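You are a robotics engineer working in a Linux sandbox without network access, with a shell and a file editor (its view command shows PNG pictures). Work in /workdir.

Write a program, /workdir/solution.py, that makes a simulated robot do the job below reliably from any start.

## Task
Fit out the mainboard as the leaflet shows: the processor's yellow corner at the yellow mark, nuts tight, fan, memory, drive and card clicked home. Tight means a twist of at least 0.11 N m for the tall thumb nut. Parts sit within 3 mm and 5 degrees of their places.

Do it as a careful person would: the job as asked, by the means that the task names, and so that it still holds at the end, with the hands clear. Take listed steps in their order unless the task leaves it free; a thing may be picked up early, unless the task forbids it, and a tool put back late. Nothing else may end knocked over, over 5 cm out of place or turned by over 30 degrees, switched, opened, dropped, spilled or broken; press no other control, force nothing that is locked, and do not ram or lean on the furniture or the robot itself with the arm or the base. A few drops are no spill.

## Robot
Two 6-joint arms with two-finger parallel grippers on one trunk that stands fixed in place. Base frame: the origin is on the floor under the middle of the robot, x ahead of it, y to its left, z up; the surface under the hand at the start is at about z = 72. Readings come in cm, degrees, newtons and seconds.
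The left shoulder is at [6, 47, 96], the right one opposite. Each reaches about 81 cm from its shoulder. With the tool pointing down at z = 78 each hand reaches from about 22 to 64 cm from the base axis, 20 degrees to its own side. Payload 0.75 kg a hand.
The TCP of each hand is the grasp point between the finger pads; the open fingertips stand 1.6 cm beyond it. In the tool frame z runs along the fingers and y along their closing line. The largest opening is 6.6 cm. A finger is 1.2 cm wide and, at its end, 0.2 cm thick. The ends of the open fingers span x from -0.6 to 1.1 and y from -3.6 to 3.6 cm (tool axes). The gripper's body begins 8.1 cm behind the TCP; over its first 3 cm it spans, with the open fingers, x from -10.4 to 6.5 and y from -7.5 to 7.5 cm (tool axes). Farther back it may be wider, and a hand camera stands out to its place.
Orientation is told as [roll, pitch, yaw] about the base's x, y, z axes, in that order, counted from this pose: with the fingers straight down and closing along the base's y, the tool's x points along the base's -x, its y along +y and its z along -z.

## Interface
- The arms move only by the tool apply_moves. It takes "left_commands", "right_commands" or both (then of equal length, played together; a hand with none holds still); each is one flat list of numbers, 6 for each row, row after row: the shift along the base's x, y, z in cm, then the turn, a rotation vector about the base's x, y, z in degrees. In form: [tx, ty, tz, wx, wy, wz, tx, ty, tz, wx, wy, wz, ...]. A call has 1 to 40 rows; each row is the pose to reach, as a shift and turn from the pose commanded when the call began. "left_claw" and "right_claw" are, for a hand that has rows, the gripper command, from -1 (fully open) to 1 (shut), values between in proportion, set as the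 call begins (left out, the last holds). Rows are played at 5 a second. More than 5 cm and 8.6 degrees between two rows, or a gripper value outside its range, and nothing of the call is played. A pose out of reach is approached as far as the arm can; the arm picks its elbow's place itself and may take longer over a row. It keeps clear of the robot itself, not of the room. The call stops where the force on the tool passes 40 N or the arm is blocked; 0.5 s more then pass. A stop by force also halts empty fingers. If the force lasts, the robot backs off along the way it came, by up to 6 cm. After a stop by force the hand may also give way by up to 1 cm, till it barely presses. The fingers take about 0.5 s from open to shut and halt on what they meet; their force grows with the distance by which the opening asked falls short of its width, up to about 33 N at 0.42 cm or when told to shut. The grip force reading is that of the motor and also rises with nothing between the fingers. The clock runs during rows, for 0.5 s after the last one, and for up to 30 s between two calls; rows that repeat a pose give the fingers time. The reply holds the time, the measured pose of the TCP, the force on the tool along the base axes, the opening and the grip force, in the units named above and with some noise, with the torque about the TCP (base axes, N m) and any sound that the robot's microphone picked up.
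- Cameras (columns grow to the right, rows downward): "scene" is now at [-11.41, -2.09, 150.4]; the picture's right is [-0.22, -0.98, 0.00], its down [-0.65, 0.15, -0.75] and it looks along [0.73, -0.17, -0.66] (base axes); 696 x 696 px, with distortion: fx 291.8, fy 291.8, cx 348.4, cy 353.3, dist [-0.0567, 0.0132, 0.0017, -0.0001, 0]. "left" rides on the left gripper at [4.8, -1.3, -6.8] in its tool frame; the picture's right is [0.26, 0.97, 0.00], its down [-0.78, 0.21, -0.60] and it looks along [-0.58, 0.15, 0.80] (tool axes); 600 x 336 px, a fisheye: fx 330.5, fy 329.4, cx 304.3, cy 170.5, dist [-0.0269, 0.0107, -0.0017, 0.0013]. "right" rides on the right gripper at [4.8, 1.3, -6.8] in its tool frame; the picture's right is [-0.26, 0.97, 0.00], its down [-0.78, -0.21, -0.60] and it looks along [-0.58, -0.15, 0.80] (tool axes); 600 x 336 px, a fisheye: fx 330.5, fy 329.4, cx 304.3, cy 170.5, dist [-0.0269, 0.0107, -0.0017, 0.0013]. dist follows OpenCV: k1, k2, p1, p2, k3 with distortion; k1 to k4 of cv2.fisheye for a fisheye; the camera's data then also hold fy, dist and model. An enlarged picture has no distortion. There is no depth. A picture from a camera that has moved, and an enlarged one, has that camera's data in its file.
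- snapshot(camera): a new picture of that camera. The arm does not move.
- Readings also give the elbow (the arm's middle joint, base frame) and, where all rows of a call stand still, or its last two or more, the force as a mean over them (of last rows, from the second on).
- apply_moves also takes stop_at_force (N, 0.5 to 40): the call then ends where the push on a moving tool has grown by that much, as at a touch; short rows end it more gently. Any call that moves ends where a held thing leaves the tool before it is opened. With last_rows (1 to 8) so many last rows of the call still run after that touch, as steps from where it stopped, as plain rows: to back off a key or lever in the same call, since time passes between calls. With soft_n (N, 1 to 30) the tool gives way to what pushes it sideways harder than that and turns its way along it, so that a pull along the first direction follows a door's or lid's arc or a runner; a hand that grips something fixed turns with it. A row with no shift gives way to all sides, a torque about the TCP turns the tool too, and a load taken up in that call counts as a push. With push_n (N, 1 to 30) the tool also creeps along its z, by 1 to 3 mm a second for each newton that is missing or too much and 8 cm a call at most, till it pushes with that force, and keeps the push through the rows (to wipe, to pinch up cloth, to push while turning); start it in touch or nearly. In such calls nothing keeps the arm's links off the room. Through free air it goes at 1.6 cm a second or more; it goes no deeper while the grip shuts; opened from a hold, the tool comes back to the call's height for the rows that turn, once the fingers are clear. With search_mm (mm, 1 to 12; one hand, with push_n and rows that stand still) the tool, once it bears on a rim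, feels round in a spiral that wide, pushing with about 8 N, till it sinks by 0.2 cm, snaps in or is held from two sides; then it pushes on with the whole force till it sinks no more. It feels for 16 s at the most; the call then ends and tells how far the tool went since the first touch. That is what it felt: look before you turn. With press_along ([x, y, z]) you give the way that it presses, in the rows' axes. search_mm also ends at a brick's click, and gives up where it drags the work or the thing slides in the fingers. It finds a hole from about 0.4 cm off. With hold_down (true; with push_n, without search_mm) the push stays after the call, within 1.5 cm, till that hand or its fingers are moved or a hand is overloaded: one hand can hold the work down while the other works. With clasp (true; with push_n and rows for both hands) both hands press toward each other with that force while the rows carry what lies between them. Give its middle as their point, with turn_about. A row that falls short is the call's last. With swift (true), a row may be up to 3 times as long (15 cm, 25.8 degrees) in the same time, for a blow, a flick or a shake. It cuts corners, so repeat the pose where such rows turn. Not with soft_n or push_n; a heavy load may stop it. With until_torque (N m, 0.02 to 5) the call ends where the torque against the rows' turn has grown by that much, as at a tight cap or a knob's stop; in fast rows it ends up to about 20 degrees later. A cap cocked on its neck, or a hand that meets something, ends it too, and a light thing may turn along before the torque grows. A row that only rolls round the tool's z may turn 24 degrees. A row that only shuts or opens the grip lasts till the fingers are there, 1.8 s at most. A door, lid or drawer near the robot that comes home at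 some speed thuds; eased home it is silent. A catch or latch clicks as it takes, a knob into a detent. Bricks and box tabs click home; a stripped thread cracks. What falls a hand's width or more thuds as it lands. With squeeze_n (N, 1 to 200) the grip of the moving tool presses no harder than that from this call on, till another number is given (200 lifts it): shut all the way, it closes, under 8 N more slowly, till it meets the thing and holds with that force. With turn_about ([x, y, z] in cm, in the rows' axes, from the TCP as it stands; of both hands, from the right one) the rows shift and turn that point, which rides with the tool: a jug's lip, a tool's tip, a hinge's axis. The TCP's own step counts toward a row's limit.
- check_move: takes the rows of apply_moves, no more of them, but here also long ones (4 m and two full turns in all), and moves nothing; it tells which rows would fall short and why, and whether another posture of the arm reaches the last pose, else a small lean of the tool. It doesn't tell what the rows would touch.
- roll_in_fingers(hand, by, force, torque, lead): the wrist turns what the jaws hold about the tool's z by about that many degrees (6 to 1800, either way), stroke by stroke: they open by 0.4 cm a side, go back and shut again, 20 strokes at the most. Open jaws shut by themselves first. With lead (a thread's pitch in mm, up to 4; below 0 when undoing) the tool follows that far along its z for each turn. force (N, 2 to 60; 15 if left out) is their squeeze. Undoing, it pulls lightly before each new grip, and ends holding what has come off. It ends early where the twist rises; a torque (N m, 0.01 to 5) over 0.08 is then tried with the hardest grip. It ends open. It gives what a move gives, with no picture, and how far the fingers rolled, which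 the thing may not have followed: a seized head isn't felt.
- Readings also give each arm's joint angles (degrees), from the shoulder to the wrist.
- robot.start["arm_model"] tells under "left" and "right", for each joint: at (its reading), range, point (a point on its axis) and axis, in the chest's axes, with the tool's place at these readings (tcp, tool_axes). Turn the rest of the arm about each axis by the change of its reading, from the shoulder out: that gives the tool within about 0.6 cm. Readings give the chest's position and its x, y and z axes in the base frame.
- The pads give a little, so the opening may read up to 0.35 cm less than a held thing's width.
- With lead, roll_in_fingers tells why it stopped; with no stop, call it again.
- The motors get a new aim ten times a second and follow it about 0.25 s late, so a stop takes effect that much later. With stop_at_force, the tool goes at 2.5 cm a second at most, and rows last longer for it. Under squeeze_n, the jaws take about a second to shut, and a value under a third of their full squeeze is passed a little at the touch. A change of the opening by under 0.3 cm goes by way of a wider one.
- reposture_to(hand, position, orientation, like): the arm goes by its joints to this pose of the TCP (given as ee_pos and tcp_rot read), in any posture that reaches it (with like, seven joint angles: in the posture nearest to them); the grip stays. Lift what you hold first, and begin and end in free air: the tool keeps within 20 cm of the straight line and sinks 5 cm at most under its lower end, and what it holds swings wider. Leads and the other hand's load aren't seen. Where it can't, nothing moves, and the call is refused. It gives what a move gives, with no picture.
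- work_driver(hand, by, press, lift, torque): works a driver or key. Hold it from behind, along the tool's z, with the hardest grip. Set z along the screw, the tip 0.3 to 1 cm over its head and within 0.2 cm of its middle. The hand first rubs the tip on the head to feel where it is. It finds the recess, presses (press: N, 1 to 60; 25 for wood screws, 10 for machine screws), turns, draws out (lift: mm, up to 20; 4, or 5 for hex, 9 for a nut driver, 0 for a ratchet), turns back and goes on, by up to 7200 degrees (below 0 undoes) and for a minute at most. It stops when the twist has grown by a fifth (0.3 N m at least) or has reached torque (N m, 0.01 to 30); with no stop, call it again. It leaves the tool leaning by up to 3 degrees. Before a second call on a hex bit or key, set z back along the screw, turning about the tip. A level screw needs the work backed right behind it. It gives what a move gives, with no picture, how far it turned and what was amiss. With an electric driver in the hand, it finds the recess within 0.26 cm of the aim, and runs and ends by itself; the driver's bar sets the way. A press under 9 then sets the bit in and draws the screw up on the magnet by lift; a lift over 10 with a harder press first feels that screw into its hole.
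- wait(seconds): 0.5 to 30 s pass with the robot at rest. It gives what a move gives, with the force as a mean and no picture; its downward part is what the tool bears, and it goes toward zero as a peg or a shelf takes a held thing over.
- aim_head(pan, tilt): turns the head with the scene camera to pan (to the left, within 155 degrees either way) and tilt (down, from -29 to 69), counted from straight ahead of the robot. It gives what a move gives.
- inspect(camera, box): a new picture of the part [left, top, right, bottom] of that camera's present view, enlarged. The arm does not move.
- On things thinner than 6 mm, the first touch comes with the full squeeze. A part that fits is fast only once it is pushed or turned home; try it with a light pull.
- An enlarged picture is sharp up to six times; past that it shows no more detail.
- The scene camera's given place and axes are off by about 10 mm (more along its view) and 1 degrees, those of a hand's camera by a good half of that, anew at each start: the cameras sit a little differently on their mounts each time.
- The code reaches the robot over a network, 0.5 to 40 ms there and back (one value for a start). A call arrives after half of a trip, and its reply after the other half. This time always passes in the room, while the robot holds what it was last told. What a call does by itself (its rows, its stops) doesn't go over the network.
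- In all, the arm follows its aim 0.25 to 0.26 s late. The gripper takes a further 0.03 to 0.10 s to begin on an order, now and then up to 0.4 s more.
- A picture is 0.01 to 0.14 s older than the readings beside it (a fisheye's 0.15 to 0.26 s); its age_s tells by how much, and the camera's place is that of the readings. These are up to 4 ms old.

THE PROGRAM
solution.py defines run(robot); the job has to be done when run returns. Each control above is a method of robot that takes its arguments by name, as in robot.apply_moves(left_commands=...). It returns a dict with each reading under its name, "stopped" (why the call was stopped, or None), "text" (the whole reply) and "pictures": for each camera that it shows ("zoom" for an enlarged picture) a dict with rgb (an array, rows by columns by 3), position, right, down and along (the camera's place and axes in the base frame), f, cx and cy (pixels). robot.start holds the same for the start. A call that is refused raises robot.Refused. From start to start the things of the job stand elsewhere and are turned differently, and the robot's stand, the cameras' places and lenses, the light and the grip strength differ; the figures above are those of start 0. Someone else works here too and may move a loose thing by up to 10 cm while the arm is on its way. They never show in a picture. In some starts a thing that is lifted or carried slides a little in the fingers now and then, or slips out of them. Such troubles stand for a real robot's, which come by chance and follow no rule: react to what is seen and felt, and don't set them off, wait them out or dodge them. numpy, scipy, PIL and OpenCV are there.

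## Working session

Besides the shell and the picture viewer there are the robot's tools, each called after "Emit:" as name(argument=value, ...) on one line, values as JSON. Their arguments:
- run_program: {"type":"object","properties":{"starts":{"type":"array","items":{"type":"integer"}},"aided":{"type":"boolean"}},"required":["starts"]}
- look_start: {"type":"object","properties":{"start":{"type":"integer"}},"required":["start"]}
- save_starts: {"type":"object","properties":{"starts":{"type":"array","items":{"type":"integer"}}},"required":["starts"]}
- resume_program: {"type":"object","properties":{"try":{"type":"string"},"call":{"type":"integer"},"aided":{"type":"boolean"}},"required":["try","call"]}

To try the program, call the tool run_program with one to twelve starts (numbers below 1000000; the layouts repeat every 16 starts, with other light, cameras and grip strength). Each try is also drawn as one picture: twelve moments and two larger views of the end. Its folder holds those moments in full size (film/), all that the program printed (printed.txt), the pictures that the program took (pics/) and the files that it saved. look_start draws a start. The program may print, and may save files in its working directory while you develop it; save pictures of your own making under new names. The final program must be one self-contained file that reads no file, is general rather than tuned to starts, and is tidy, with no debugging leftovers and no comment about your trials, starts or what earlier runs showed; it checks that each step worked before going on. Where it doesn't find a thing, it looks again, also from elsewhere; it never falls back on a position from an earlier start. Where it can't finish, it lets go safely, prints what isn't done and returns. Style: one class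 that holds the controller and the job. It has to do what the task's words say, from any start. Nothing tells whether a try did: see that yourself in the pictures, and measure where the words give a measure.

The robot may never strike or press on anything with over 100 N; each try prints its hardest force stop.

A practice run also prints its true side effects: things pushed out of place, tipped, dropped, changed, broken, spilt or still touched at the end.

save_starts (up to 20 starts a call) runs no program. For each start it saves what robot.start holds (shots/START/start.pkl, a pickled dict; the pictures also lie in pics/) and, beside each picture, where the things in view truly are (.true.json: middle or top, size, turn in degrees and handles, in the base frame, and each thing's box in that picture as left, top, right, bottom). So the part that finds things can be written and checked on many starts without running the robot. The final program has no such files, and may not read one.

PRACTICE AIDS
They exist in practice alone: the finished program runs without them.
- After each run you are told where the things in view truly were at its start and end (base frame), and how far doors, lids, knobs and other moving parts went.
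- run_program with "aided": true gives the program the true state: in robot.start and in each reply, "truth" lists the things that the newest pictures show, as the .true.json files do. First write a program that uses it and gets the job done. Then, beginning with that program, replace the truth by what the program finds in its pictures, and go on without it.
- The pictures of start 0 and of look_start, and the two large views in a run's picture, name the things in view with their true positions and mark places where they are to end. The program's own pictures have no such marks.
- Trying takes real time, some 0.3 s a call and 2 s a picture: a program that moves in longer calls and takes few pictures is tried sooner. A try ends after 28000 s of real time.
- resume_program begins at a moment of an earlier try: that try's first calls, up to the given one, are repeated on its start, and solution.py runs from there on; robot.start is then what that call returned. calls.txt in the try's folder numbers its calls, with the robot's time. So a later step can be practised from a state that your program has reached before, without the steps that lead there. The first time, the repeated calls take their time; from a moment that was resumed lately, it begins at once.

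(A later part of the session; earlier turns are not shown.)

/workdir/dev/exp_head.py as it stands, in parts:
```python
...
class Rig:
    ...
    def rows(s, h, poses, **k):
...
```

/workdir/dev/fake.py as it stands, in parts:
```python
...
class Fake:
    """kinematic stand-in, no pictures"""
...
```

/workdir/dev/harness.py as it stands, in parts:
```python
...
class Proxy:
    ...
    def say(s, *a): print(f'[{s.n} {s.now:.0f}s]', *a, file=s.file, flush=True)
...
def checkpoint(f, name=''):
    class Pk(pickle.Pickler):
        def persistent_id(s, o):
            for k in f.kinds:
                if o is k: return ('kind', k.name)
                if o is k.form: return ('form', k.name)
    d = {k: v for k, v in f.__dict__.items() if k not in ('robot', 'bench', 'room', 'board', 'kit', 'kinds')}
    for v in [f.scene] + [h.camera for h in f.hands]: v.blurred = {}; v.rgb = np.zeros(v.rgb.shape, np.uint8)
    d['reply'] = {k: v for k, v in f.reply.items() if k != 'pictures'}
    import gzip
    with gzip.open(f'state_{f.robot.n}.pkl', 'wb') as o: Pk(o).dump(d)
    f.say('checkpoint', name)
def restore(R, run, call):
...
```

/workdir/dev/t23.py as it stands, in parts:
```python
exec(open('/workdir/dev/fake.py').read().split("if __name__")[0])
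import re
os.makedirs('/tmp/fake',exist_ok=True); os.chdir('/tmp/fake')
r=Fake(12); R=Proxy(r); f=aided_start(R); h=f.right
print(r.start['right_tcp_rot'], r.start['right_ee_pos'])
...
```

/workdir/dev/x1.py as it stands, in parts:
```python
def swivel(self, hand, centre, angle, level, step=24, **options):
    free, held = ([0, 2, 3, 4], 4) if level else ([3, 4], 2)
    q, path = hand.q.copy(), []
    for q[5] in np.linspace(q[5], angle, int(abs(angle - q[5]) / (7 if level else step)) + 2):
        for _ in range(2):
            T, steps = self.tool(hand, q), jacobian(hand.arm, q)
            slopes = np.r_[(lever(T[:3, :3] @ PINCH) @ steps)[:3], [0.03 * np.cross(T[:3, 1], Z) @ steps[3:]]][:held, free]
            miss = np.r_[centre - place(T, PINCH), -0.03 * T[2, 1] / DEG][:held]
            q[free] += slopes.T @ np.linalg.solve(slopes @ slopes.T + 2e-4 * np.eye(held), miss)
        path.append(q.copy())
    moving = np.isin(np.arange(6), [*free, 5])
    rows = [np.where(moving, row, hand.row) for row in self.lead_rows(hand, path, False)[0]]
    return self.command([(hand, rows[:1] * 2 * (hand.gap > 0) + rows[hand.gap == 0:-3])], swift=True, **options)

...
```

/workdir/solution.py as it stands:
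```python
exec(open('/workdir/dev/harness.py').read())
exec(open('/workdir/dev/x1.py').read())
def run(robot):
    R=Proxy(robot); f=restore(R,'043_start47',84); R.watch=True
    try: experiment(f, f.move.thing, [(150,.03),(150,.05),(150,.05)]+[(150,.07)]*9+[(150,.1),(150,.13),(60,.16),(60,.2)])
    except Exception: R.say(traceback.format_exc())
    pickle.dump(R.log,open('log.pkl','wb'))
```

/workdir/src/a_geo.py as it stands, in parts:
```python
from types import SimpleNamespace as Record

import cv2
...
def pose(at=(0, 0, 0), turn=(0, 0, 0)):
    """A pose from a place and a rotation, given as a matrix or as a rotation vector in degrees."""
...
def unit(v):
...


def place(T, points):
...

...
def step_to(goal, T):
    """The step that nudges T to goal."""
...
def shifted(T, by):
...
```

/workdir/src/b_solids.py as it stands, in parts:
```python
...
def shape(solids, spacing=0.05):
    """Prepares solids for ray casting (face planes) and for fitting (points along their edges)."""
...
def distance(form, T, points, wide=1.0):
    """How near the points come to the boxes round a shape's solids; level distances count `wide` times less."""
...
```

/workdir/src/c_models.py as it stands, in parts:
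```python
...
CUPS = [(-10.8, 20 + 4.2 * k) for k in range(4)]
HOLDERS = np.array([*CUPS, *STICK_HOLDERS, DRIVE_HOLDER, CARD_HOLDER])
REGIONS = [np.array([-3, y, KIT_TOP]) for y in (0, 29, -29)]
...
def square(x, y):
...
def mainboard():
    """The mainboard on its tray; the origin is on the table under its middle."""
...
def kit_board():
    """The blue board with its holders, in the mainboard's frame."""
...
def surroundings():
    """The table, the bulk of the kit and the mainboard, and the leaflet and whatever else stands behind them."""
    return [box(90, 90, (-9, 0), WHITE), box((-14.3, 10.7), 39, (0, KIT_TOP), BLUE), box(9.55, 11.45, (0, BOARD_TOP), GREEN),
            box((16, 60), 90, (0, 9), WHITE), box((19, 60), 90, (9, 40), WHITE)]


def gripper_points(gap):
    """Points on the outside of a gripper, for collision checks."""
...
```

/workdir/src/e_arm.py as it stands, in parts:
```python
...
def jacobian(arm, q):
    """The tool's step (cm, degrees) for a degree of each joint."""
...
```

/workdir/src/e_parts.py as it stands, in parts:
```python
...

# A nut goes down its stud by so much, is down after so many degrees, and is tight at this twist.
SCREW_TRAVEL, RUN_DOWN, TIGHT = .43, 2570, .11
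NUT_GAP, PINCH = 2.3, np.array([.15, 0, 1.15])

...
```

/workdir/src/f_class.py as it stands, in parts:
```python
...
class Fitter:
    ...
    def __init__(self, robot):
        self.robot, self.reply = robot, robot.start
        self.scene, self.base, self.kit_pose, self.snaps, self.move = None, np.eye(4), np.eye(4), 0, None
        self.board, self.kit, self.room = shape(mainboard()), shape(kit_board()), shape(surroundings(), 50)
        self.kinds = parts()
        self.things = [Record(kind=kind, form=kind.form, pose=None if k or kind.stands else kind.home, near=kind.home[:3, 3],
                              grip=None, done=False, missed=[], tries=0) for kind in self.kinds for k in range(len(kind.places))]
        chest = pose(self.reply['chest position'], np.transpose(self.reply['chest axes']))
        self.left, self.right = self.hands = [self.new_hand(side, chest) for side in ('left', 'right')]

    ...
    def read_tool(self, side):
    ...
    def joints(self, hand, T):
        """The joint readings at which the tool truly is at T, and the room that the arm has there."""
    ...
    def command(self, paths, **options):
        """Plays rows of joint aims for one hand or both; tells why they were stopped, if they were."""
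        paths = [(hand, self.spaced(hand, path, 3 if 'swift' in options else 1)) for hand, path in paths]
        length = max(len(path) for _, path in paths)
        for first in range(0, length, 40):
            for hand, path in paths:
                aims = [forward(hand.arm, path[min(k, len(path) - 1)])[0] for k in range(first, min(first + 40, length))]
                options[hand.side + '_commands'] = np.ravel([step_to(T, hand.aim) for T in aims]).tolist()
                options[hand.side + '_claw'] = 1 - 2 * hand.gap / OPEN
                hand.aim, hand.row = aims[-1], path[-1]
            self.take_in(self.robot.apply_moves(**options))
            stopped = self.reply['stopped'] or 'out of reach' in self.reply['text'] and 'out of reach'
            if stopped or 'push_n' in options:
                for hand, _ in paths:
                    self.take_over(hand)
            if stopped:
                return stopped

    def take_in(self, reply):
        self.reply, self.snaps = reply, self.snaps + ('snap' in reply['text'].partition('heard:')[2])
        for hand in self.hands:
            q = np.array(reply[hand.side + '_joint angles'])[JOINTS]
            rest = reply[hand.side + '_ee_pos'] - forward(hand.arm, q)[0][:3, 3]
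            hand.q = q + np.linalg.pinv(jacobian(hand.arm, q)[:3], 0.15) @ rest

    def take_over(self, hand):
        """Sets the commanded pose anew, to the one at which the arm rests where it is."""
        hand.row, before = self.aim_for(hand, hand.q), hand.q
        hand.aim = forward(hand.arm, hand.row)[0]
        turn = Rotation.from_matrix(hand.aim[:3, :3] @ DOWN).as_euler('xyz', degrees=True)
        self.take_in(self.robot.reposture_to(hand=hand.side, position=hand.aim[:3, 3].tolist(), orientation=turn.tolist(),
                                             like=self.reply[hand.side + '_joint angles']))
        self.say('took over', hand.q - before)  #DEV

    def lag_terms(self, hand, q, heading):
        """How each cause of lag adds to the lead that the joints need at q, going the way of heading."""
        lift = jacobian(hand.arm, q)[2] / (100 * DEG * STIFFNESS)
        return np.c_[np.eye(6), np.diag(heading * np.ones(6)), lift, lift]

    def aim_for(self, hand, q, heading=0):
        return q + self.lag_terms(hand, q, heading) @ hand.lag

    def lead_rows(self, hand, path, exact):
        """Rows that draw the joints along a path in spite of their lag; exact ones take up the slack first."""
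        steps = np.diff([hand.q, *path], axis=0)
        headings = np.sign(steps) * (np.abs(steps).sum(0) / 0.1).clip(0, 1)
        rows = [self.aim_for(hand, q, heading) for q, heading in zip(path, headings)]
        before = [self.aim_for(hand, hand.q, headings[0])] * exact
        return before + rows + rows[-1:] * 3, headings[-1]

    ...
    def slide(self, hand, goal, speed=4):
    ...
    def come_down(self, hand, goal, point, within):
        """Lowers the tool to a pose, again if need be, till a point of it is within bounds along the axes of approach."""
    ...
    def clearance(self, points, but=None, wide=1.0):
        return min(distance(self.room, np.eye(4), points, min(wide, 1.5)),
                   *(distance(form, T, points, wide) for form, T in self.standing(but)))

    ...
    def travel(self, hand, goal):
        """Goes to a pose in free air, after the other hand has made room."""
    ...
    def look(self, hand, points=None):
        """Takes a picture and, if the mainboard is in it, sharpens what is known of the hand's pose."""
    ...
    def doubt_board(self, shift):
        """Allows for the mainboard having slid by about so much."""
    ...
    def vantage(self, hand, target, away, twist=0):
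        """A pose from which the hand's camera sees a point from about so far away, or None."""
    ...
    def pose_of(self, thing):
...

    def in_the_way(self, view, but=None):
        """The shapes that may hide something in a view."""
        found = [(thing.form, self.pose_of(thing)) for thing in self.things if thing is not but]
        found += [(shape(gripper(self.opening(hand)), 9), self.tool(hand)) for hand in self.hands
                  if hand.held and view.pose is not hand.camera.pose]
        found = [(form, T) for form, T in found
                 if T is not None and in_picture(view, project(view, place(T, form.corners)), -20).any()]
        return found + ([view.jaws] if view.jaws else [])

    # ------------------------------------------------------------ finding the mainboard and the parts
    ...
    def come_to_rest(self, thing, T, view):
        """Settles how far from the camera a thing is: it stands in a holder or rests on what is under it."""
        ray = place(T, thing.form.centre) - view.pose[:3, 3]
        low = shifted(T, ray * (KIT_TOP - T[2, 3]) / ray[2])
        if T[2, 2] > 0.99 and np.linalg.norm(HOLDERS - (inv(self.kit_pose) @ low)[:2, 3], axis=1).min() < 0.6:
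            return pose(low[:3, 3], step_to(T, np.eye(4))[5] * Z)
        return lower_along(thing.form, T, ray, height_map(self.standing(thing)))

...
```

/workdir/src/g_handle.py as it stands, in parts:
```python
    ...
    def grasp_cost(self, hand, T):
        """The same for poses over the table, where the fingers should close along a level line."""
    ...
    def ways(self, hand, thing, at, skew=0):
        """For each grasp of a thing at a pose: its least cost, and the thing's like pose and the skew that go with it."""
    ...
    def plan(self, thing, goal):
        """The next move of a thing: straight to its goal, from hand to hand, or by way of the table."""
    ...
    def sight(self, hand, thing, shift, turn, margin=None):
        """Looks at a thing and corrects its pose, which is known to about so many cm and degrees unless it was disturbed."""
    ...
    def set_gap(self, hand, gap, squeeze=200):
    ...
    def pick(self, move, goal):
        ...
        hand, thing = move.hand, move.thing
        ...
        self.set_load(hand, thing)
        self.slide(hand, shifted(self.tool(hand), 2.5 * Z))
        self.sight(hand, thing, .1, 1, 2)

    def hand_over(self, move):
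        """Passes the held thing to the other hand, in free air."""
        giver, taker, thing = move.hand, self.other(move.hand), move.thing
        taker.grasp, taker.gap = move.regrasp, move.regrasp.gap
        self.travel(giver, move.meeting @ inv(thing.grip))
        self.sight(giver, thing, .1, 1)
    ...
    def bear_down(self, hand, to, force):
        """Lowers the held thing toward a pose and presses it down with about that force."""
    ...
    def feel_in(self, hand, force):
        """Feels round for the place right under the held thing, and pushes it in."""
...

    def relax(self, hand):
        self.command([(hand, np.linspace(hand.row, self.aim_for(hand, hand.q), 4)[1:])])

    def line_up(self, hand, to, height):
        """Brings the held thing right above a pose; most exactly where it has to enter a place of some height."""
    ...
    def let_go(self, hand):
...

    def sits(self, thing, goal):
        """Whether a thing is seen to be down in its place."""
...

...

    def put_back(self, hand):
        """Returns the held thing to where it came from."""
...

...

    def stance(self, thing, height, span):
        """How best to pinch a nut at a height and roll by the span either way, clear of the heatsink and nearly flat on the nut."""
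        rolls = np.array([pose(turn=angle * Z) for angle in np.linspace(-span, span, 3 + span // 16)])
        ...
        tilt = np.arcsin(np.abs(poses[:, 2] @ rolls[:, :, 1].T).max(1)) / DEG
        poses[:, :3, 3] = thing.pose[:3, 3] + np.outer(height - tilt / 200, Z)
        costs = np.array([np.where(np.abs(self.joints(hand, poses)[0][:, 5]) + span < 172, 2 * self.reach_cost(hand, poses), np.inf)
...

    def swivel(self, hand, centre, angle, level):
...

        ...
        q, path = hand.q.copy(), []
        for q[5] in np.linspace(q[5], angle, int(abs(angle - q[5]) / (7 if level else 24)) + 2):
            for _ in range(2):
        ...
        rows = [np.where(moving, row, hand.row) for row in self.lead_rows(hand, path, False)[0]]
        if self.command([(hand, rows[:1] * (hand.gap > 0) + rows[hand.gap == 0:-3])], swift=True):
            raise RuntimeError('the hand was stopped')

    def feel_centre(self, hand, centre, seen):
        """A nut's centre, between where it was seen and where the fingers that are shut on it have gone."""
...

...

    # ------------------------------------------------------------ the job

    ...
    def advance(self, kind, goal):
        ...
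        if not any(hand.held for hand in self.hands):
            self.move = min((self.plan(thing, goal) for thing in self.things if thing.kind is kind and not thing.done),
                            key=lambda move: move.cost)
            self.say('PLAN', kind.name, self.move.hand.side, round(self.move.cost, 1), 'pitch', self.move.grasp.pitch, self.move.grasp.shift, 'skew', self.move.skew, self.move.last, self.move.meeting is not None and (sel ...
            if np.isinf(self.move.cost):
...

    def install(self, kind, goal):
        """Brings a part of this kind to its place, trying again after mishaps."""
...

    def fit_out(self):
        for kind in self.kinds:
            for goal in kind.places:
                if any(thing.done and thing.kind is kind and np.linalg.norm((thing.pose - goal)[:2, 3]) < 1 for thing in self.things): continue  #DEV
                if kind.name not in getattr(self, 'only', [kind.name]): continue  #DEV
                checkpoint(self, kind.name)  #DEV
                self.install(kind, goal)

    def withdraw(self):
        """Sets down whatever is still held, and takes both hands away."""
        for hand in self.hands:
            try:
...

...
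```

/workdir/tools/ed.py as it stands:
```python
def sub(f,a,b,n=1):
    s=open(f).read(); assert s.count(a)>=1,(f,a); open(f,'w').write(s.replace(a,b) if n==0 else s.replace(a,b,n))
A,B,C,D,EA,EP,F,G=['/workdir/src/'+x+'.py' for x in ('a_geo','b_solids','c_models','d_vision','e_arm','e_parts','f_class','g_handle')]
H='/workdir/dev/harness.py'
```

```bash
cd /workdir; cp -r src src_bak_0740; python - <<'P'
exec(open('/workdir/tools/ed.py').read())
sub(A,"from types import SimpleNamespace as Record\n","import re\nfrom types import SimpleNamespace as Record\n")
# room follows the kit; the mainboard's bulk stays with the mainboard
sub(C,'''    """The table, the bulk of the kit and the mainboard, and the leaflet and whatever else stands behind them."""
    return [box(90, 90, (-9, 0), WHITE), box((-14.3, 10.7), 39, (0, KIT_TOP), BLUE), box(9.55, 11.45, (0, BOARD_TOP), GREEN),
''','''    """The table, the bulk of the blue board, and the leaflet and whatever else stands behind it."""
    return [box(90, 90, (-9, 0), WHITE), box((-14.3, 10.7), 39, (0, KIT_TOP), BLUE),
''')
sub(F,'''        self.scene, self.base, self.kit_pose, self.snaps, self.move = None, np.eye(4), np.eye(4), 0, None
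        self.board, self.kit, self.room = shape(mainboard()), shape(kit_board()), shape(surroundings(), 50)
''','''        self.scene, self.base, self.kit_pose, self.move = None, np.eye(4), np.eye(4), None
        self.board, self.kit, self.room = shape(mainboard()), shape(kit_board()), shape(surroundings(), 50)
        self.bulk = shape([box(9.55, 11.45, (0, BOARD_TOP), GREEN)], 50)
''')
sub(F,'''                              grip=None, done=False, missed=[], tries=0) for kind in self.kinds for k in range(len(kind.places))]''',
'''                              grip=None, done=False, caught=False, missed=[], tries=0, turned=0, at_most=0)
                       for kind in self.kinds for k in range(len(kind.places))]''')
sub(F,'''        return min(distance(self.room, np.eye(4), points, min(wide, 1.5)),
''','''        return min(distance(self.room, self.kit_pose, points, min(wide, 1.5)), distance(self.bulk, np.eye(4), points),
''')
sub(F,'''                for hand, _ in paths:
                    self.take_over(hand)
''','''                for hand, _ in paths:
                    self.take_over(hand, self.sinking(hand) if 'push_n' in options else 0)
''')
sub(F,'''        self.reply, self.snaps = reply, self.snaps + ('snap' in reply['text'].partition('heard:')[2])
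''','''        self.reply = reply
''')
sub(F,'''            hand.q = q + np.linalg.pinv(jacobian(hand.arm, q)[:3], 0.15) @ rest

    def take_over(self, hand):
        """Sets the commanded pose anew, to the one at which the arm rests where it is."""
        hand.row, before = self.aim_for(hand, hand.q), hand.q
''','''            hand.q = q + np.linalg.pinv(jacobian(hand.arm, q)[:3], 0.15) @ rest
        for sound in re.findall('snap|pop', reply['text'].partition('heard:')[2]):
            self.hear(caught=sound == 'snap')

    def hear(self, caught):
        """Notes that the part in its place next to a hand has clicked home, or has come undone."""
        tips = np.array([place(self.tool(hand), TIP) for hand in self.hands])
        suspects = [thing for thing in self.things if thing.kind.clicks and thing.caught != caught
                    and any(self.occupies(thing, goal) for goal in thing.kind.places)]
        if suspects:
            thing = min(suspects, key=lambda thing: np.linalg.norm(place(self.pose_of(thing), thing.kind.skin)[:, None] - tips, axis=2).min())
            thing.caught, thing.done = caught, thing.done and caught
            self.say('HEARD', thing.kind.name, caught)  #DEV

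    def take_over(self, hand, heading=0):
        """Sets the commanded pose anew, to the one at which the arm rests where it is."""
        hand.row = self.aim_for(hand, hand.q, heading)
        before = hand.q  #DEV
''')
sub(F,'''    def lead_rows(self, hand, path, exact):
        """Rows that draw the joints along a path in spite of their lag; exact ones take up the slack first."""
        steps = np.diff([hand.q, *path], axis=0)
        headings = np.sign(steps) * (np.abs(steps).sum(0) / 0.1).clip(0, 1)
''','''    def headings(self, hand, path):
        """Which way each joint turns at each row of a path; less than 1 where it hardly moves."""
        steps = np.diff([hand.q, *path], axis=0)
        return np.sign(steps) * (np.abs(steps).sum(0) / 0.1).clip(0, 1)

    def sinking(self, hand):
        return self.headings(hand, [self.joints(hand, shifted(self.tool(hand), -0.5 * Z))[0]])[0]

    def lead_rows(self, hand, path, exact):
        """Rows that draw the joints along a path in spite of their lag; exact ones take up the slack first."""
        headings = self.headings(hand, path)
''')
sub(F,'''        if stopped:
            raise RuntimeError(stopped)
        hand.lag_doubt +=''','''        if stopped or (self.tool(hand) - self.tool(hand, path[-1]))[2, 3] > 1.8:
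            raise RuntimeError(stopped or 'something is in the way')
        hand.lag_doubt +=''')
sub(F,'''    def in_the_way(self, view, but=None):''','''    def occupies(self, thing, goal):
        return self.pose_of(thing) is not None and np.linalg.norm((self.pose_of(thing) - goal)[:3, 3]) < 1.2

    def in_the_way(self, view, but=None):''')
sub(F,'''        """Settles how far from the camera a thing is: it stands in a holder or rests on what is under it."""
        ray = place(T, thing.form.centre) - view.pose[:3, 3]
        low = shifted(T, ray * (KIT_TOP - T[2, 3]) / ray[2])
        if T[2, 2] > 0.99 and np.linalg.norm(HOLDERS - (inv(self.kit_pose) @ low)[:2, 3], axis=1).min() < 0.6:
            return pose(low[:3, 3], step_to(T, np.eye(4))[5] * Z)
''','''        """Settles how far from the camera a thing is: it stands in a holder or in its place, or rests on what is under it."""
        ray = place(T, thing.form.centre) - view.pose[:3, 3]
        for seat in (*(place(self.kit_pose, (*at, KIT_TOP)) for at in HOLDERS), *(goal[:3, 3] for goal in thing.kind.places)):
            low = shifted(T, ray * (seat[2] - T[2, 3]) / ray[2])
            if T[2, 2] > 0.98 and np.linalg.norm(low[:3, 3] - seat) < 0.6:
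                return pose(low[:3, 3], step_to(T, np.eye(4))[5] * Z) if T[2, 2] > 0.99 else low
''')
sub(C,"HOLDERS = np.array([*CUPS, *STICK_HOLDERS, DRIVE_HOLDER, CARD_HOLDER])","HOLDERS = [*CUPS, *STICK_HOLDERS, DRIVE_HOLDER, CARD_HOLDER]")
# picking: a hold that has become too shallow is taken anew
sub(G,'''        self.slide(hand, shifted(self.tool(hand), 2.5 * Z))
        self.sight(hand, thing, .1, 1, 2)

''','''        self.slide(hand, shifted(self.tool(hand), 2.5 * Z))
        self.sight(hand, thing, .1, 1, 2)
        thing.turned = thing.at_most = 0
        if place(thing.grip @ move.grasp.pose, TIP)[2] > TIP[2] + 0.55:
            self.say('SHALLOW', place(thing.grip @ move.grasp.pose, TIP) - TIP)  #DEV
            self.put_back(hand)

''')
sub(G,'''    def relax(self, hand):
        self.command([(hand, np.linspace(hand.row, self.aim_for(hand, hand.q), 4)[1:])])
''','''    def relax(self, hand):
        """Eases off till the arm is only just about to sink."""
        self.command([(hand, np.linspace(hand.row, self.aim_for(hand, hand.q, self.sinking(hand)), 4)[1:])])
''')
s=open(G).read()
a=s.index('    def sits(self, thing, goal):'); b=s.index('    def put_back(self, hand):')
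s=s[:a]+'''    def sits(self, thing, goal, above=0.55):
        """Whether a thing is seen to be in its place, and above its seat by less than that share of its way in."""
        kind = thing.kind
        off = min((step_to(self.pose_of(thing) @ turn, goal) for turn in kind.turns), key=lambda step: abs(step[5]))
        if np.hypot(*off[:2]) < 2: self.say('sits', off)  #DEV
        return (np.hypot(*off[:2]) < min(0.55 * kind.entry, 0.3) and off[2] < above * kind.entry
                and np.hypot(*off[3:5]) < (6 if kind.screws else 3.5) and (abs(off[5]) < 3 or kind.screws))

    def click_home(self, hand, goal):
        """Presses the held thing down ever harder till it is heard to snap in; it feels for its place if it stays high."""
        thing = hand.held
        for force in (8, 15, 22):
            feel = force == 15 and not thing.caught and self.pose_of(thing)[2, 3] > goal[2, 3] + 0.15
            if feel:
                self.feel_in(hand, 10)
            if feel or not thing.caught:
                here = self.pose_of(thing)
                self.bear_down(hand, shifted(here, min(goal[2, 3] - here[2, 3], 0) * Z), force)
        return thing.caught

    def lay_in(self, hand, goal):
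        """Sees whether the held thing is in its place; one that has far to go in feels for the place if it isn't."""
        thing = hand.held
        for feel in (thing.kind.entry > 1, False):
            self.relax(hand)
            self.sight(hand, thing, .08, 1, 3)
            if self.sits(thing, goal, 0.85) or not feel:
                return self.sits(thing, goal, 0.85)
            self.feel_in(hand, 6)

    def put(self, hand, move):
        """Sets the held thing down as planned; after tries that failed, a little to one side or another."""
        thing, kind = move.thing, move.thing.kind
        aim = shifted(move.to, place(pose(turn=137 * thing.tries * Z), 0.04 * min(thing.tries, 3) * X))
        thing.tries += move.last
        self.line_up(hand, aim, kind.entry * move.last)
        checkpoint(self, 'lined')  #DEV
        self.bear_down(hand, aim, 1)
        if move.last and not (self.click_home(hand, move.to) if kind.clicks else self.lay_in(hand, move.to)):
            raise RuntimeError(f"the {kind.name} doesn't go home")
        self.let_go(hand)
        if not thing.caught:
            self.sight(hand, thing, .15, 1.5 + 3 * kind.clicks, 2)
        if move.last and (thing.caught if kind.clicks else self.sits(thing, move.to)):
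            thing.done, thing.pose = True, move.to

'''+s[b:]
a=s.index('    def stance(self, thing, height, span):'); b=s.index('    def swivel(')
st=s[a:b].replace('def stance(self, thing, height, span):','def stance(self, thing, span):').replace('How best to pinch a nut at a height and roll','How best to pinch a nut and roll').replace("np.outer(height - tilt / 200, Z)","np.outer((3.2 if span > SHORT else 3.05) - tilt / 200, Z)")
s=s[:a]+st+s[b:]
s=s.replace("int(abs(angle - q[5]) / (7 if level else 24)) + 2","int(abs(angle - q[5]) / (10 if level else 24)) + 2")
s=s.replace("rows[:1] * (hand.gap > 0) + rows[hand.gap == 0:-3]","rows[:1] * 2 * (hand.gap > 0) + rows[hand.gap == 0:-3]")
a=s.index('    def feel_centre('); b=s.index('    # ------------------------------------------------------------ the job')
s=s[:a]+'''    def feel_centre(self, stance):
        """Takes a nut's centre to be between where it was seen and where the fingers that are shut on it have gone."""
        tool = self.tool(stance.hand)
        if not 1.25 < self.reply[stance.hand.side + '_finger_gap'] < 2.15:
            raise RuntimeError('the fingers slid off the nut')
        across = unit(tool[:3, 1] * [1, 1, 0])
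        stance.centre = stance.centre + 0.6 * across * ((place(tool, PINCH) - stance.centre) @ across) + 0.2 * (stance.seen - stance.centre)

    def take_stance(self, thing, spans):
        """Brings open fingers round a nut, ready for strokes of whichever span suits best."""
        stance = min((self.stance(thing, span) for span in spans), key=lambda stance: stance.cost)
        if np.isinf(stance.cost):
            raise RuntimeError('no hand can turn the nut')
        hand = self.move.hand = stance.hand
        hand.gap, hand.grasp = NUT_GAP, Record(gap=NUT_GAP)
        stance.centre = stance.seen = place(stance.pose, PINCH)
        self.travel(hand, shifted(stance.pose, 2.5 * Z))
        self.look(hand, stance.centre + [(x, y, -3) for x, y in square(5, 5)])
        self.come_down(hand, stance.pose, PINCH, (.2, .2, .25))
        stance.middle = hand.q[5]
        return stance

    def stroke(self, thing, stance, half):
        """Turns a nut by twice so many degrees, counts how far a free one has followed, and gives the twist at the end."""
        hand, level = stance.hand, stance.span == SHORT
        hand.gap = NUT_GAP
        self.swivel(hand, stance.centre, stance.middle - hand.arm.sense * half, level)
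        astray = stance.centre - place(self.tool(hand), PINCH)
        if np.linalg.norm(astray) > 0.35:
            self.come_down(hand, shifted(self.tool(hand), astray), PINCH, (.2, .2, .25))
        self.set_gap(hand, 0)
        self.feel_centre(stance)
        before = self.tool(hand)[:2, 1] @ [1, 1j]
        thing.at_most += 2 * half
        self.swivel(hand, stance.centre, stance.middle + hand.arm.sense * half, level)
        more = np.angle(before / (self.tool(hand)[:2, 1] @ [1, 1j]) / np.exp(2j * half * DEG), deg=True)
        thing.turned, thing.at_most = thing.turned + 2 * half + more, thing.at_most + more
        self.doubt_board(0.03)
        torque = -self.read_tool(hand.side)[:3, 2] @ self.reply[hand.side + '_wrist_torque']
        twist = (torque - ROLL_FRICTION) / np.cos(stance.lean * DEG)
        self.say('stroke', round(2 * half), round(thing.turned), 'twist', round(twist, 3), 'astray', astray, place(self.tool(hand), PINCH) - stance.centre, stance.centre - stance.seen, 'tilt', round(self.tool(hand)[2, 1] / DEG), self.reply[hand.side + '_finger_gap'], self.reply[hand.side + '_grip_force'], self.nut_truth(thing))  #DEV
        self.feel_centre(stance)
        return twist

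    def run_down(self, thing):
        """Spins a nut down in long strokes, but only as far as it is sure to run free."""
        stance = self.take_stance(thing, (161, 60, 40, 28))
        for _ in range(20):
            if thing.at_most < RUNS_FREE - 50:
                self.stroke(thing, stance, min(stance.span, (RUNS_FREE - thing.at_most) / 2))

    def tighten(self, thing, twists):
        """Turns a nut on in short and level strokes, which slip harmlessly on a tight one. Tells whether it is tight.

        A leaning hand may pry, and read more twist than it gives; so it goes on till the nut must be down."""
        stance = self.take_stance(thing, [SHORT])
        for _ in range(24):
            twists.append(self.stroke(thing, stance, SHORT - 1))
            doubt = (0.02 + 0.22 * np.sin(stance.lean * DEG)) * (thing.turned < IS_DOWN)
            if sum(twist > TIGHT + doubt for twist in twists) > 2:
                return True
            if thing.turned > IS_DOWN + 300:
                break
        return False

    def leave_nut(self, thing):
        hand = self.move.hand
        self.set_gap(hand, NUT_GAP)
        self.doubt_board(0.1)
        self.slide(hand, shifted(self.tool(hand), max(thing.pose[2, 3] + 5.2 - place(self.tool(hand), TIP)[2], 0.5) * Z))

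    def check_nut(self, thing):
        """Makes sure that a nut is still on its stud, and as far down as was counted."""
        seat, hand = thing.pose, self.move.hand
        thing.done, thing.pose = False, shifted(seat, SCREW_TRAVEL * max(1 - thing.turned / RUNS_FREE, 0) * Z)
        self.travel(hand, self.vantage(hand, place(seat, 2 * Z), 14))
        self.sight(hand, thing, .25, 1, 2)
        off = (thing.pose - seat)[:3, 3]
        self.say('nut is at', off, thing.turned)  #DEV
        if np.hypot(*off[:2]) > 0.4:
            raise RuntimeError('the nut is off its stud')
        thing.done, thing.pose = True, seat
        if thing.turned > IS_DOWN and off[2] > 0.12:
            thing.turned = thing.at_most = RUNS_FREE * (1 - (off[2] - 0.1) / SCREW_TRAVEL)

    def screw_down(self, thing):
        """Runs a nut down and tightens it."""
        if getattr(self, 'no_screw', 0): return  #DEV
        thing.pose, twists, tight = shifted(thing.pose, -SCREW_TRAVEL * Z), [], False
        for _ in range(10):
            try:
                if thing.at_most < RUNS_FREE - 50:
                    self.run_down(thing)
                else:
                    tight = self.tighten(thing, twists)
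                self.leave_nut(thing)
            except Exception as mishap:
                print(f'Tightening a nut: {mishap}')
                self.say('MISHAP', mishap if isinstance(mishap, RuntimeError) else traceback.format_exc())  #DEV
                self.take_over(self.move.hand)
                self.leave_nut(thing)
                self.check_nut(thing)
            self.say('screw', round(thing.turned), round(thing.at_most), np.round(twists, 3))  #DEV
            if tight:
                return
            if thing.turned > IS_DOWN + 300:
                self.check_nut(thing)
            if thing.turned > IS_DOWN + 300:
                break
        print(f'The twist of a nut reads {max(twists, default=0):.2f} N m at the most.')

'''+s[b:]
s=s.replace('''            self.move = min((self.plan(thing, goal) for thing in self.things if thing.kind is kind and not thing.done),
                            key=lambda move: move.cost)
''','''            loose = [thing for thing in self.things if thing.kind is kind and not thing.done]
            loose = [thing for thing in loose if self.occupies(thing, goal)] or loose
            self.move = min((self.plan(thing, goal) for thing in loose), key=lambda move: move.cost)
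''')
a=s.index('    def fit_out(self):'); b=s.index('    def withdraw(self):')
s=s[:a]+'''    def fit_out(self):
        """Fills the places in the leaflet's order, and again where a part has come undone."""
        for _ in range(len(self.things) + 5):
            empty = [(kind, goal) for kind in self.kinds for goal in kind.places
                     if kind.name in getattr(self, 'only', [kind.name])  #DEV
                     if not any(thing.done and thing.kind is kind and self.occupies(thing, goal) for thing in self.things)]
            if empty:
                checkpoint(self, empty[0][0].name)  #DEV
                self.install(*empty[0])

'''+s[b:]
open(G,'w').write(s)
sub(EP,'''# A nut goes down its stud by so much, is down after so many degrees, and is tight at this twist.
SCREW_TRAVEL, RUN_DOWN, TIGHT = .43, 2570, .11
NUT_GAP, PINCH = 2.3, np.array([.15, 0, 1.15])''','''# A nut goes down its stud by so much. It surely runs free for so many degrees, and is surely down after so many.
SCREW_TRAVEL, RUNS_FREE, IS_DOWN, TIGHT = .43, 2220, 2900, .11
NUT_GAP, PINCH, SHORT = 2.3, np.array([.15, 0, 1.15]), 20''')
sub(H,"('robot', 'bench', 'room', 'board', 'kit', 'kinds')","('robot', 'bench', 'room', 'board', 'kit', 'kinds', 'bulk')")
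sub(H,"    return f\ndef aided_start","""    f.bulk = shape([box(9.55, 11.45, (0, BOARD_TOP), GREEN)], 50)
    for t in f.things:
        for k, v in dict(caught=t.done and t.kind.clicks, turned=0, at_most=0).items(): t.__dict__.setdefault(k, v)
    return f
def aided_start""")
P
cat dev/lib.py | head -20
cat > dev/t61.py <<'P'
exec(open('/workdir/dev/fake.py').read().split("if __name__")[0])
os.makedirs('/tmp/fake',exist_ok=True); os.chdir('/tmp/fake')
f=restore(Proxy(Fake(0)),'043_start32',667); f.say=lambda *a:None
t=f.things[-1]; t.pose=pose([3.45,-24.45,2.79],[1.54,-90.55,.49]); goal=t.kind.places[0]
print(place(t.pose,t.form.corners).min(0),place(t.pose,t.form.corners).max(0), f.kit_pose[:3,3])
for h in f.hands:
    w=f.ways(h,t,t.pose); print(h.side,[(int(g.pitch),g.shift,g.width,round(c,1)) for g,c in zip(t.kind.grasps,w.cost) if np.isfinite(c)])
    tools=(t.pose@t.kind.turns)@np.array([g.pose for g in t.kind.grasps])[:,None]; c=f.grasp_cost(h,tools)
    print([(int(g.pitch),g.shift,g.width,round(float(r.min()),1),round(float(f.clearance(place(shifted(T[r.argmin()],.4*Z),gripper_points(g.gap)),t)),2)) for g,r,T in zip(t.kind.grasps,c,tools) if np.isfinite(r.min())][::4])
    w=f.ways(h,t,goal); print('give',h.side,[(int(g.pitch),g.shift,g.width,round(float(c),1)) for g,c in zip(t.kind.grasps,w.cost) if np.isfinite(c)][::4])
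t0=time.time(); m=f.plan(t,goal); print(m.cost,m.hand.side,m.grasp.width,m.last,m.meeting is not None,time.time()-t0)
f=restore(Proxy(Fake(0)),'043_start47',623); f.say=lambda *a:None
t=[t for t in f.things if t.kind.name=='nut' and not t.done][0]; goal=t.kind.places[3]; print(t.pose, step_to(f.kit_pose,np.eye(4)))
t0=time.time(); m=f.plan(t,goal); print(m.cost,m.hand.side,m.grasp.width,m.last,m.meeting is not None,time.time()-t0, m.to)
P
export OMP_NUM_THREADS=1 OPENBLAS_NUM_THREADS=1; python dev/t61.py
```

```text
import glob, json, pickle, sys, os, time
PAR = json.load(open('/workdir/dev/par.json')) if os.path.exists('/workdir/dev/par.json') else {}
USED = {}
def P(name, default):
    USED[name] = default
    return PAR.get(name, default)
for _f in sorted(glob.glob('/workdir/src/[a-e]_*.py')): exec(compile(open(_f).read(), _f, 'exec'))
np.set_printoptions(precision=2, suppress=True, linewidth=200)
def load_pic(f):
    c = json.load(open(f+'.json')); c['rgb'] = cv2.imread(f+'.png')[..., ::-1]
    v = view_of(c); v.name = f
    return v
def tool_of(r, h): return pose(r[h+'_ee_pos'], Rotation.from_euler('xyz', r[h+'_tcp_rot'], degrees=True).as_matrix() @ DOWN)
def overlay(view, things, others=(), s=2, gamma=.75, crop=None, count=2500):
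    im = cv2.resize((255*(view.rgb[..., ::-1]/255)**gamma).astype(np.uint8), None, fx=s, fy=s, interpolation=cv2.INTER_CUBIC)
    for k, (form, T) in enumerate(things):
        e = outline(view, form, T, [t for j, t in enumerate(things) if j != k]+list(others), count=count)
        for p in e.pixels:
            cv2.circle(im, tuple(int(v) for v in ((p+.5)*s-.5)*16), 12, [(255,0,255),(0,255,255),(0,0,255),(255,255,0)][k % 4], -1, cv2.LINE_AA, 4)
    if crop is not None: im = im[int(crop[1]*s):int(crop[3]*s), int(crop[0]*s):int(crop[2]*s)]
[ -3.73 -31.67   1.2 ] [  3.55 -16.44   3.06] [-0.11  0.01 -0.  ]
left []
[]
give left []
right [(-35, 0, 6.2, np.float64(4.6)), (-35, 1.6, 6.2, np.float64(5.9)), (-35, 3, 6.2, np.float64(8.8)), (-35, np.float64(-1.6), 6.2, np.float64(5.7)), (-35, np.float64(-3.0), 6.2, np.float64(8.5)), (-30, 0, 6.2, np.float64(3.7)), (-30, 1.6, 6.2, np.float64(5.0)), (-30, 3, 6.2, np.float64(7.9)), (-30, np.float64(-1.6), 6.2, np.float64(4.8)), (-30, np.float64(-3.0), 6.2, np.float64(7.6)), (-25, 0, 6.2, np.float64(3.0)), (-25, 1.6, 6.2, np.float64(4.2)), (-25, 3, 6.2, np.float64(7.1)), (-25, np.float64(-1.6), 6.2, np.float64(4.0)), (-25, np.float64(-3.0), 6.2, np.float64(6.8)), (-20, 0, 6.2, np.float64(2.4)), (-20, 1.6, 6.2, np.float64(3.6)), (-20, 3, 6.2, np.float64(6.5)), (-20, np.float64(-1.6), 6.2, np.float64(3.4)), (-20, np.float64(-3.0), 6.2, np.float64(6.2)), (-15, 0, 6.2, np.float64(1.9)), (-15, 1.6, 6.2, np.float64(3.1)), (-15, 3, 6.2, np.float64(6.0)), (-15, np.float64(-1.6), 6.2, np.float64(2.9)), (-15, np.float64(-3.0), 6.2, np.float64(5.7)), (-10, 0, 6.2, np.float64(1.5)), (-10, 1.6, 6.2, np.float64(2.7)), (-10, 3, 6.2, np.float64(5.6)), (-10, np.float64(-1.6), 6.2, np.float64(2.6)), (-10, np.float64(-3.0), 6.2, np.float64(5.4)), (-5, 0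, 6.2, np.float64(1.3)), (-5, 1.6, 6.2, np.float64(2.5)), (-5, 3, 6.2, np.float64(5.4)), (-5, np.float64(-1.6), 6.2, np.float64(2.3)), (-5, np.float64(-3.0), 6.2, np.float64(5.1)), (0, 0, 6.2, np.float64(1.2)), (0, 1.6, 6.2, np.float64(2.4)), (0, 3, 6.2, np.float64(5.3)), (0, np.float64(-1.6), 6.2, np.float64(2.3)), (0, np.float64(-3.0), 6.2, np.float64(5.1)), (5, 0, 6.2, np.float64(1.2)), (5, 1.6, 6.2, np.float64(2.5)), (5, 3, 6.2, np.float64(5.4)), (5, np.float64(-1.6), 6.2, np.float64(2.3)), (5, np.float64(-3.0), 6.2, np.float64(5.1)), (10, 0, 6.2, np.float64(1.5)), (10, 1.6, 6.2, np.float64(2.7)), (10, 3, 6.2, np.float64(5.6)), (10, np.float64(-1.6), 6.2, np.float64(2.5)), (10, np.float64(-3.0), 6.2, np.float64(5.3)), (15, 0, 6.2, np.float64(1.8)), (15, 1.6, 6.2, np.float64(3.0)), (15, 3, 6.2, np.float64(6.0)), (15, np.float64(-1.6), 6.2, np.float64(2.9)), (15, np.float64(-3.0), 6.2, np.float64(5.7)), (20, 0, 6.2, np.float64(2.3)), (20, 1.6, 6.2, np.float64(3.5)), (20, 3, 6.2, np.float64(6.5)), (20, np.float64(-1.6), 6.2, np.float64(3.4)), (20, np.float64(-3.0), 6.2, np.float64(6.2)), (25, 0, 6.2, np.float64(2.9)), (25, 1.6, 6.2, np.float64(4.2)), (25, 3, 6.2, np.float64(7.1)), (25, np.float64(-1.6), 6.2, np.float64(4.2)), (25, np.float64(-3.0), 6.2, np.float64(6.8)), (30, 0, 6.2, np.float64(3.7)), (30, 1.6, 6.2, np.float64(4.9)), (30, 3, 6.2, np.float64(7.9)), (30, np.float64(-1.6), 6.2, np.float64(4.9)), (35, 0, 6.2, np.float64(4.6)), (35, 1.6, 6.2, np.float64(5.8)), (35, 3, 6.2, np.float64(8.8)), (35, np.float64(-1.6), 6.2, np.float64(5.7)), (-35, 0, 6.2, np.float64(4.6)), (-35, 1.6, 6.2, np.float64(5.7)), (-35, 3, 6.2, np.float64(8.5)), (-35, np.float64(-1.6), 6.2, np.float64(5.8)), (-35, np.float64(-3.0), 6.2, np.float64(8.8)), (-30, 0, 6.2, np.float64(3.7)), (-30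, 1.6, 6.2, np.float64(4.8)), (-30, 3, 6.2, np.float64(7.6)), (-30, np.float64(-1.6), 6.2, np.float64(4.9)), (-30, np.float64(-3.0), 6.2, np.float64(7.9)), (-25, 0, 6.2, np.float64(2.9)), (-25, 1.6, 6.2, np.float64(4.0)), (-25, 3, 6.2, np.float64(6.8)), (-25, np.float64(-1.6), 6.2, np.float64(4.2)), (-25, np.float64(-3.0), 6.2, np.float64(7.1)), (-20, 0, 6.2, np.float64(2.3)), (-20, 1.6, 6.2, np.float64(3.4)), (-20, 3, 6.2, np.float64(6.2)), (-20, np.float64(-1.6), 6.2, np.float64(3.5)), (-20, np.float64(-3.0), 6.2, np.float64(6.5)), (-15, 0, 6.2, np.float64(1.8)), (-15, 1.6, 6.2, np.float64(2.9)), (-15, 3, 6.2, np.float64(5.7)), (-15, np.float64(-1.6), 6.2, np.float64(3.0)), (-15, np.float64(-3.0), 6.2, np.float64(6.0)), (-10, 0, 6.2, np.float64(1.5)), (-10, 1.6, 6.2, np.float64(2.5)), (-10, 3, 6.2, np.float64(5.3)), (-10, np.float64(-1.6), 6.2, np.float64(2.7)), (-10, np.float64(-3.0), 6.2, np.float64(5.6)), (-5, 0, 6.2, np.float64(1.2)), (-5, 1.6, 6.2, np.float64(2.3)), (-5, 3, 6.2, np.float64(5.1)), (-5, np.float64(-1.6), 6.2, np.float64(2.5)), (-5, np.float64(-3.0), 6.2, np.float64(5.4)), (0, 0, 6.2, np.float64(1.2)), (0, 1.6, 6.2, np.float64(2.3)), (0, 3, 6.2, np.float64(5.1)), (0, np.float64(-1.6), 6.2, np.float64(2.4)), (0, np.float64(-3.0), 6.2, np.float64(5.3)), (5, 0, 6.2, np.float64(1.3)), (5, 1.6, 6.2, np.float64(2.3)), (5, 3, 6.2, np.float64(5.1)), (5, np.float64(-1.6), 6.2, np.float64(2.5)), (5, np.float64(-3.0), 6.2, np.float64(5.4)), (10, 0, 6.2, np.float64(1.5)), (10, 1.6, 6.2, np.float64(2.6)), (10, 3, 6.2, np.float64(5.4)), (10, np.float64(-1.6), 6.2, np.float64(2.7)), (10, np.float64(-3.0), 6.2, np.float64(5.7)), (15, 0, 6.2, np.float64(1.9)), (15, 1.6, 6.2, np.float64(2.9)), (15, 3, 6.2, np.float64(5.7)), (15, np.float64(-1.6), 6.2, np.float64(3.1)),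 (15, np.float64(-3.0), 6.2, np.float64(6.0)), (20, 0, 6.2, np.float64(2.4)), (20, 1.6, 6.2, np.float64(3.4)), (20, 3, 6.2, np.float64(6.2)), (20, np.float64(-1.6), 6.2, np.float64(3.6)), (20, np.float64(-3.0), 6.2, np.float64(6.5)), (25, 0, 6.2, np.float64(3.0)), (25, 1.6, 6.2, np.float64(4.0)), (25, 3, 6.2, np.float64(6.8)), (25, np.float64(-1.6), 6.2, np.float64(4.2)), (25, np.float64(-3.0), 6.2, np.float64(7.1)), (30, 0, 6.2, np.float64(3.7)), (30, 1.6, 6.2, np.float64(4.8)), (30, 3, 6.2, np.float64(7.6)), (30, np.float64(-1.6), 6.2, np.float64(5.0)), (30, np.float64(-3.0), 6.2, np.float64(7.9)), (35, 0, 6.2, np.float64(4.6)), (35, 1.6, 6.2, np.float64(5.7)), (35, 3, 6.2, np.float64(8.5)), (35, np.float64(-1.6), 6.2, np.float64(5.9)), (35, np.float64(-3.0), 6.2, np.float64(8.8))]
[(-35, 0, 6.2, 0.4, 0.21), (-35, np.float64(-3.0), 6.2, 0.4, 0.25), (-30, np.float64(-1.6), 6.2, 0.3, 0.23), (-25, 3, 6.2, 0.3, 0.19), (-20, 1.6, 6.2, 0.2, 0.2), (-15, 0, 6.2, 0.2, 0.22), (-15, np.float64(-3.0), 6.2, 0.2, 0.26), (-10, np.float64(-1.6), 6.2, 0.2, 0.24), (-5, 3, 6.2, 0.1, 0.21), (0, 1.6, 6.2, 0.1, 0.22), (5, 0, 6.2, 0.1, 0.24), (5, np.float64(-3.0), 6.2, 0.1, 0.28), (10, np.float64(-1.6), 6.2, 0.2, 0.26), (15, 3, 6.2, 0.2, 0.2), (20, 1.6, 6.2, 0.2, 0.21), (25, 0, 6.2, 0.3, 0.23), (25, np.float64(-3.0), 6.2, 0.3, 0.26), (30, np.float64(-1.6), 6.2, 0.4, 0.21), (35, 3, 6.2, 0.4, 0.19), (-35, 1.6, 6.2, 0.4, 0.24), (-30, 0, 6.2, 0.3, 0.22), (-30, np.float64(-3.0), 6.2, 0.3, 0.19), (-25, np.float64(-1.6), 6.2, 0.3, 0.21), (-20, 3, 6.2, 0.2, 0.27), (-15, 1.6, 6.2, 0.2, 0.25), (-10, 0, 6.2, 0.2, 0.24), (-10, np.float64(-3.0), 6.2, 0.2, 0.21), (-5, np.float64(-1.6), 6.2, 0.1, 0.23), (0, 3, 6.2, 0.1, 0.27), (5, 1.6, 6.2, 0.1, 0.25), (10, 0, 6.2, 0.2, 0.23), (10, np.float64(-3.0), 6.2, 0.2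, 0.2), (15, np.float64(-1.6), 6.2, 0.2, 0.21), (20, 3, 6.2, 0.2, 0.25), (25, 1.6, 6.2, 0.3, 0.23), (30, 0, 6.2, 0.3, 0.21), (30, np.float64(-3.0), 6.2, 0.3, 0.19), (35, np.float64(-1.6), 6.2, 0.4, 0.2)]
give right [(-30, 0, 1.55, 3.1), (-30, np.float64(-3.0), 1.55, 6.8), (-25, np.float64(-1.6), 1.55, 3.2), (-20, 3, 1.55, 5.7), (-15, 1.6, 1.55, 2.1), (-10, 0, 1.55, 0.5), (-10, np.float64(-3.0), 1.55, 4.5), (-5, np.float64(-1.6), 1.55, 1.4), (0, 3, 1.55, 4.3), (5, 1.6, 1.55, 1.4), (10, 0, 1.55, 0.5), (10, np.float64(-3.0), 1.55, 4.5), (15, np.float64(-1.6), 1.55, 1.9), (20, 3, 1.55, 5.3), (25, 1.6, 1.55, 3.0), (30, 0, 1.55, 2.6), (30, np.float64(-3.0), 1.55, 6.6), (-30, np.float64(-1.6), 1.55, 3.8), (-25, 3, 1.55, 5.9), (-20, 1.6, 1.55, 2.4), (-15, 0, 1.55, 0.8), (-15, np.float64(-3.0), 1.55, 4.8), (-10, np.float64(-1.6), 1.55, 1.6), (-5, 3, 1.55, 4.3), (0, 1.6, 1.55, 1.3), (5, 0, 1.55, 0.3), (5, np.float64(-3.0), 1.55, 4.4), (10, np.float64(-1.6), 1.55, 1.7), (15, 3, 1.55, 4.9), (20, 1.6, 1.55, 2.6), (25, 0, 1.55, 2.2), (25, np.float64(-3.0), 1.55, 7.0), (30, np.float64(-1.6), 1.55, 5.3)]
inf left 1.55 True False 0.32904696464538574
[[ -0.01   0.99   0.1  -14.21]
 [ -0.12  -0.1    0.99  17.24]
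 [  0.99   0.     0.13   0.45]
 [  0.     0.     0.     1.  ]] [ 0.08 -1.63 -0.    0.    0.   -3.96]
14.090080235890898 left 3.8 False False 2.2997920513153076 [[ 0.14  0.   -0.99 -4.89]
 [-0.    1.    0.   14.88]
 [ 0.99  0.    0.14  1.65]
 [ 0.    0.    0.    1.  ]]
```

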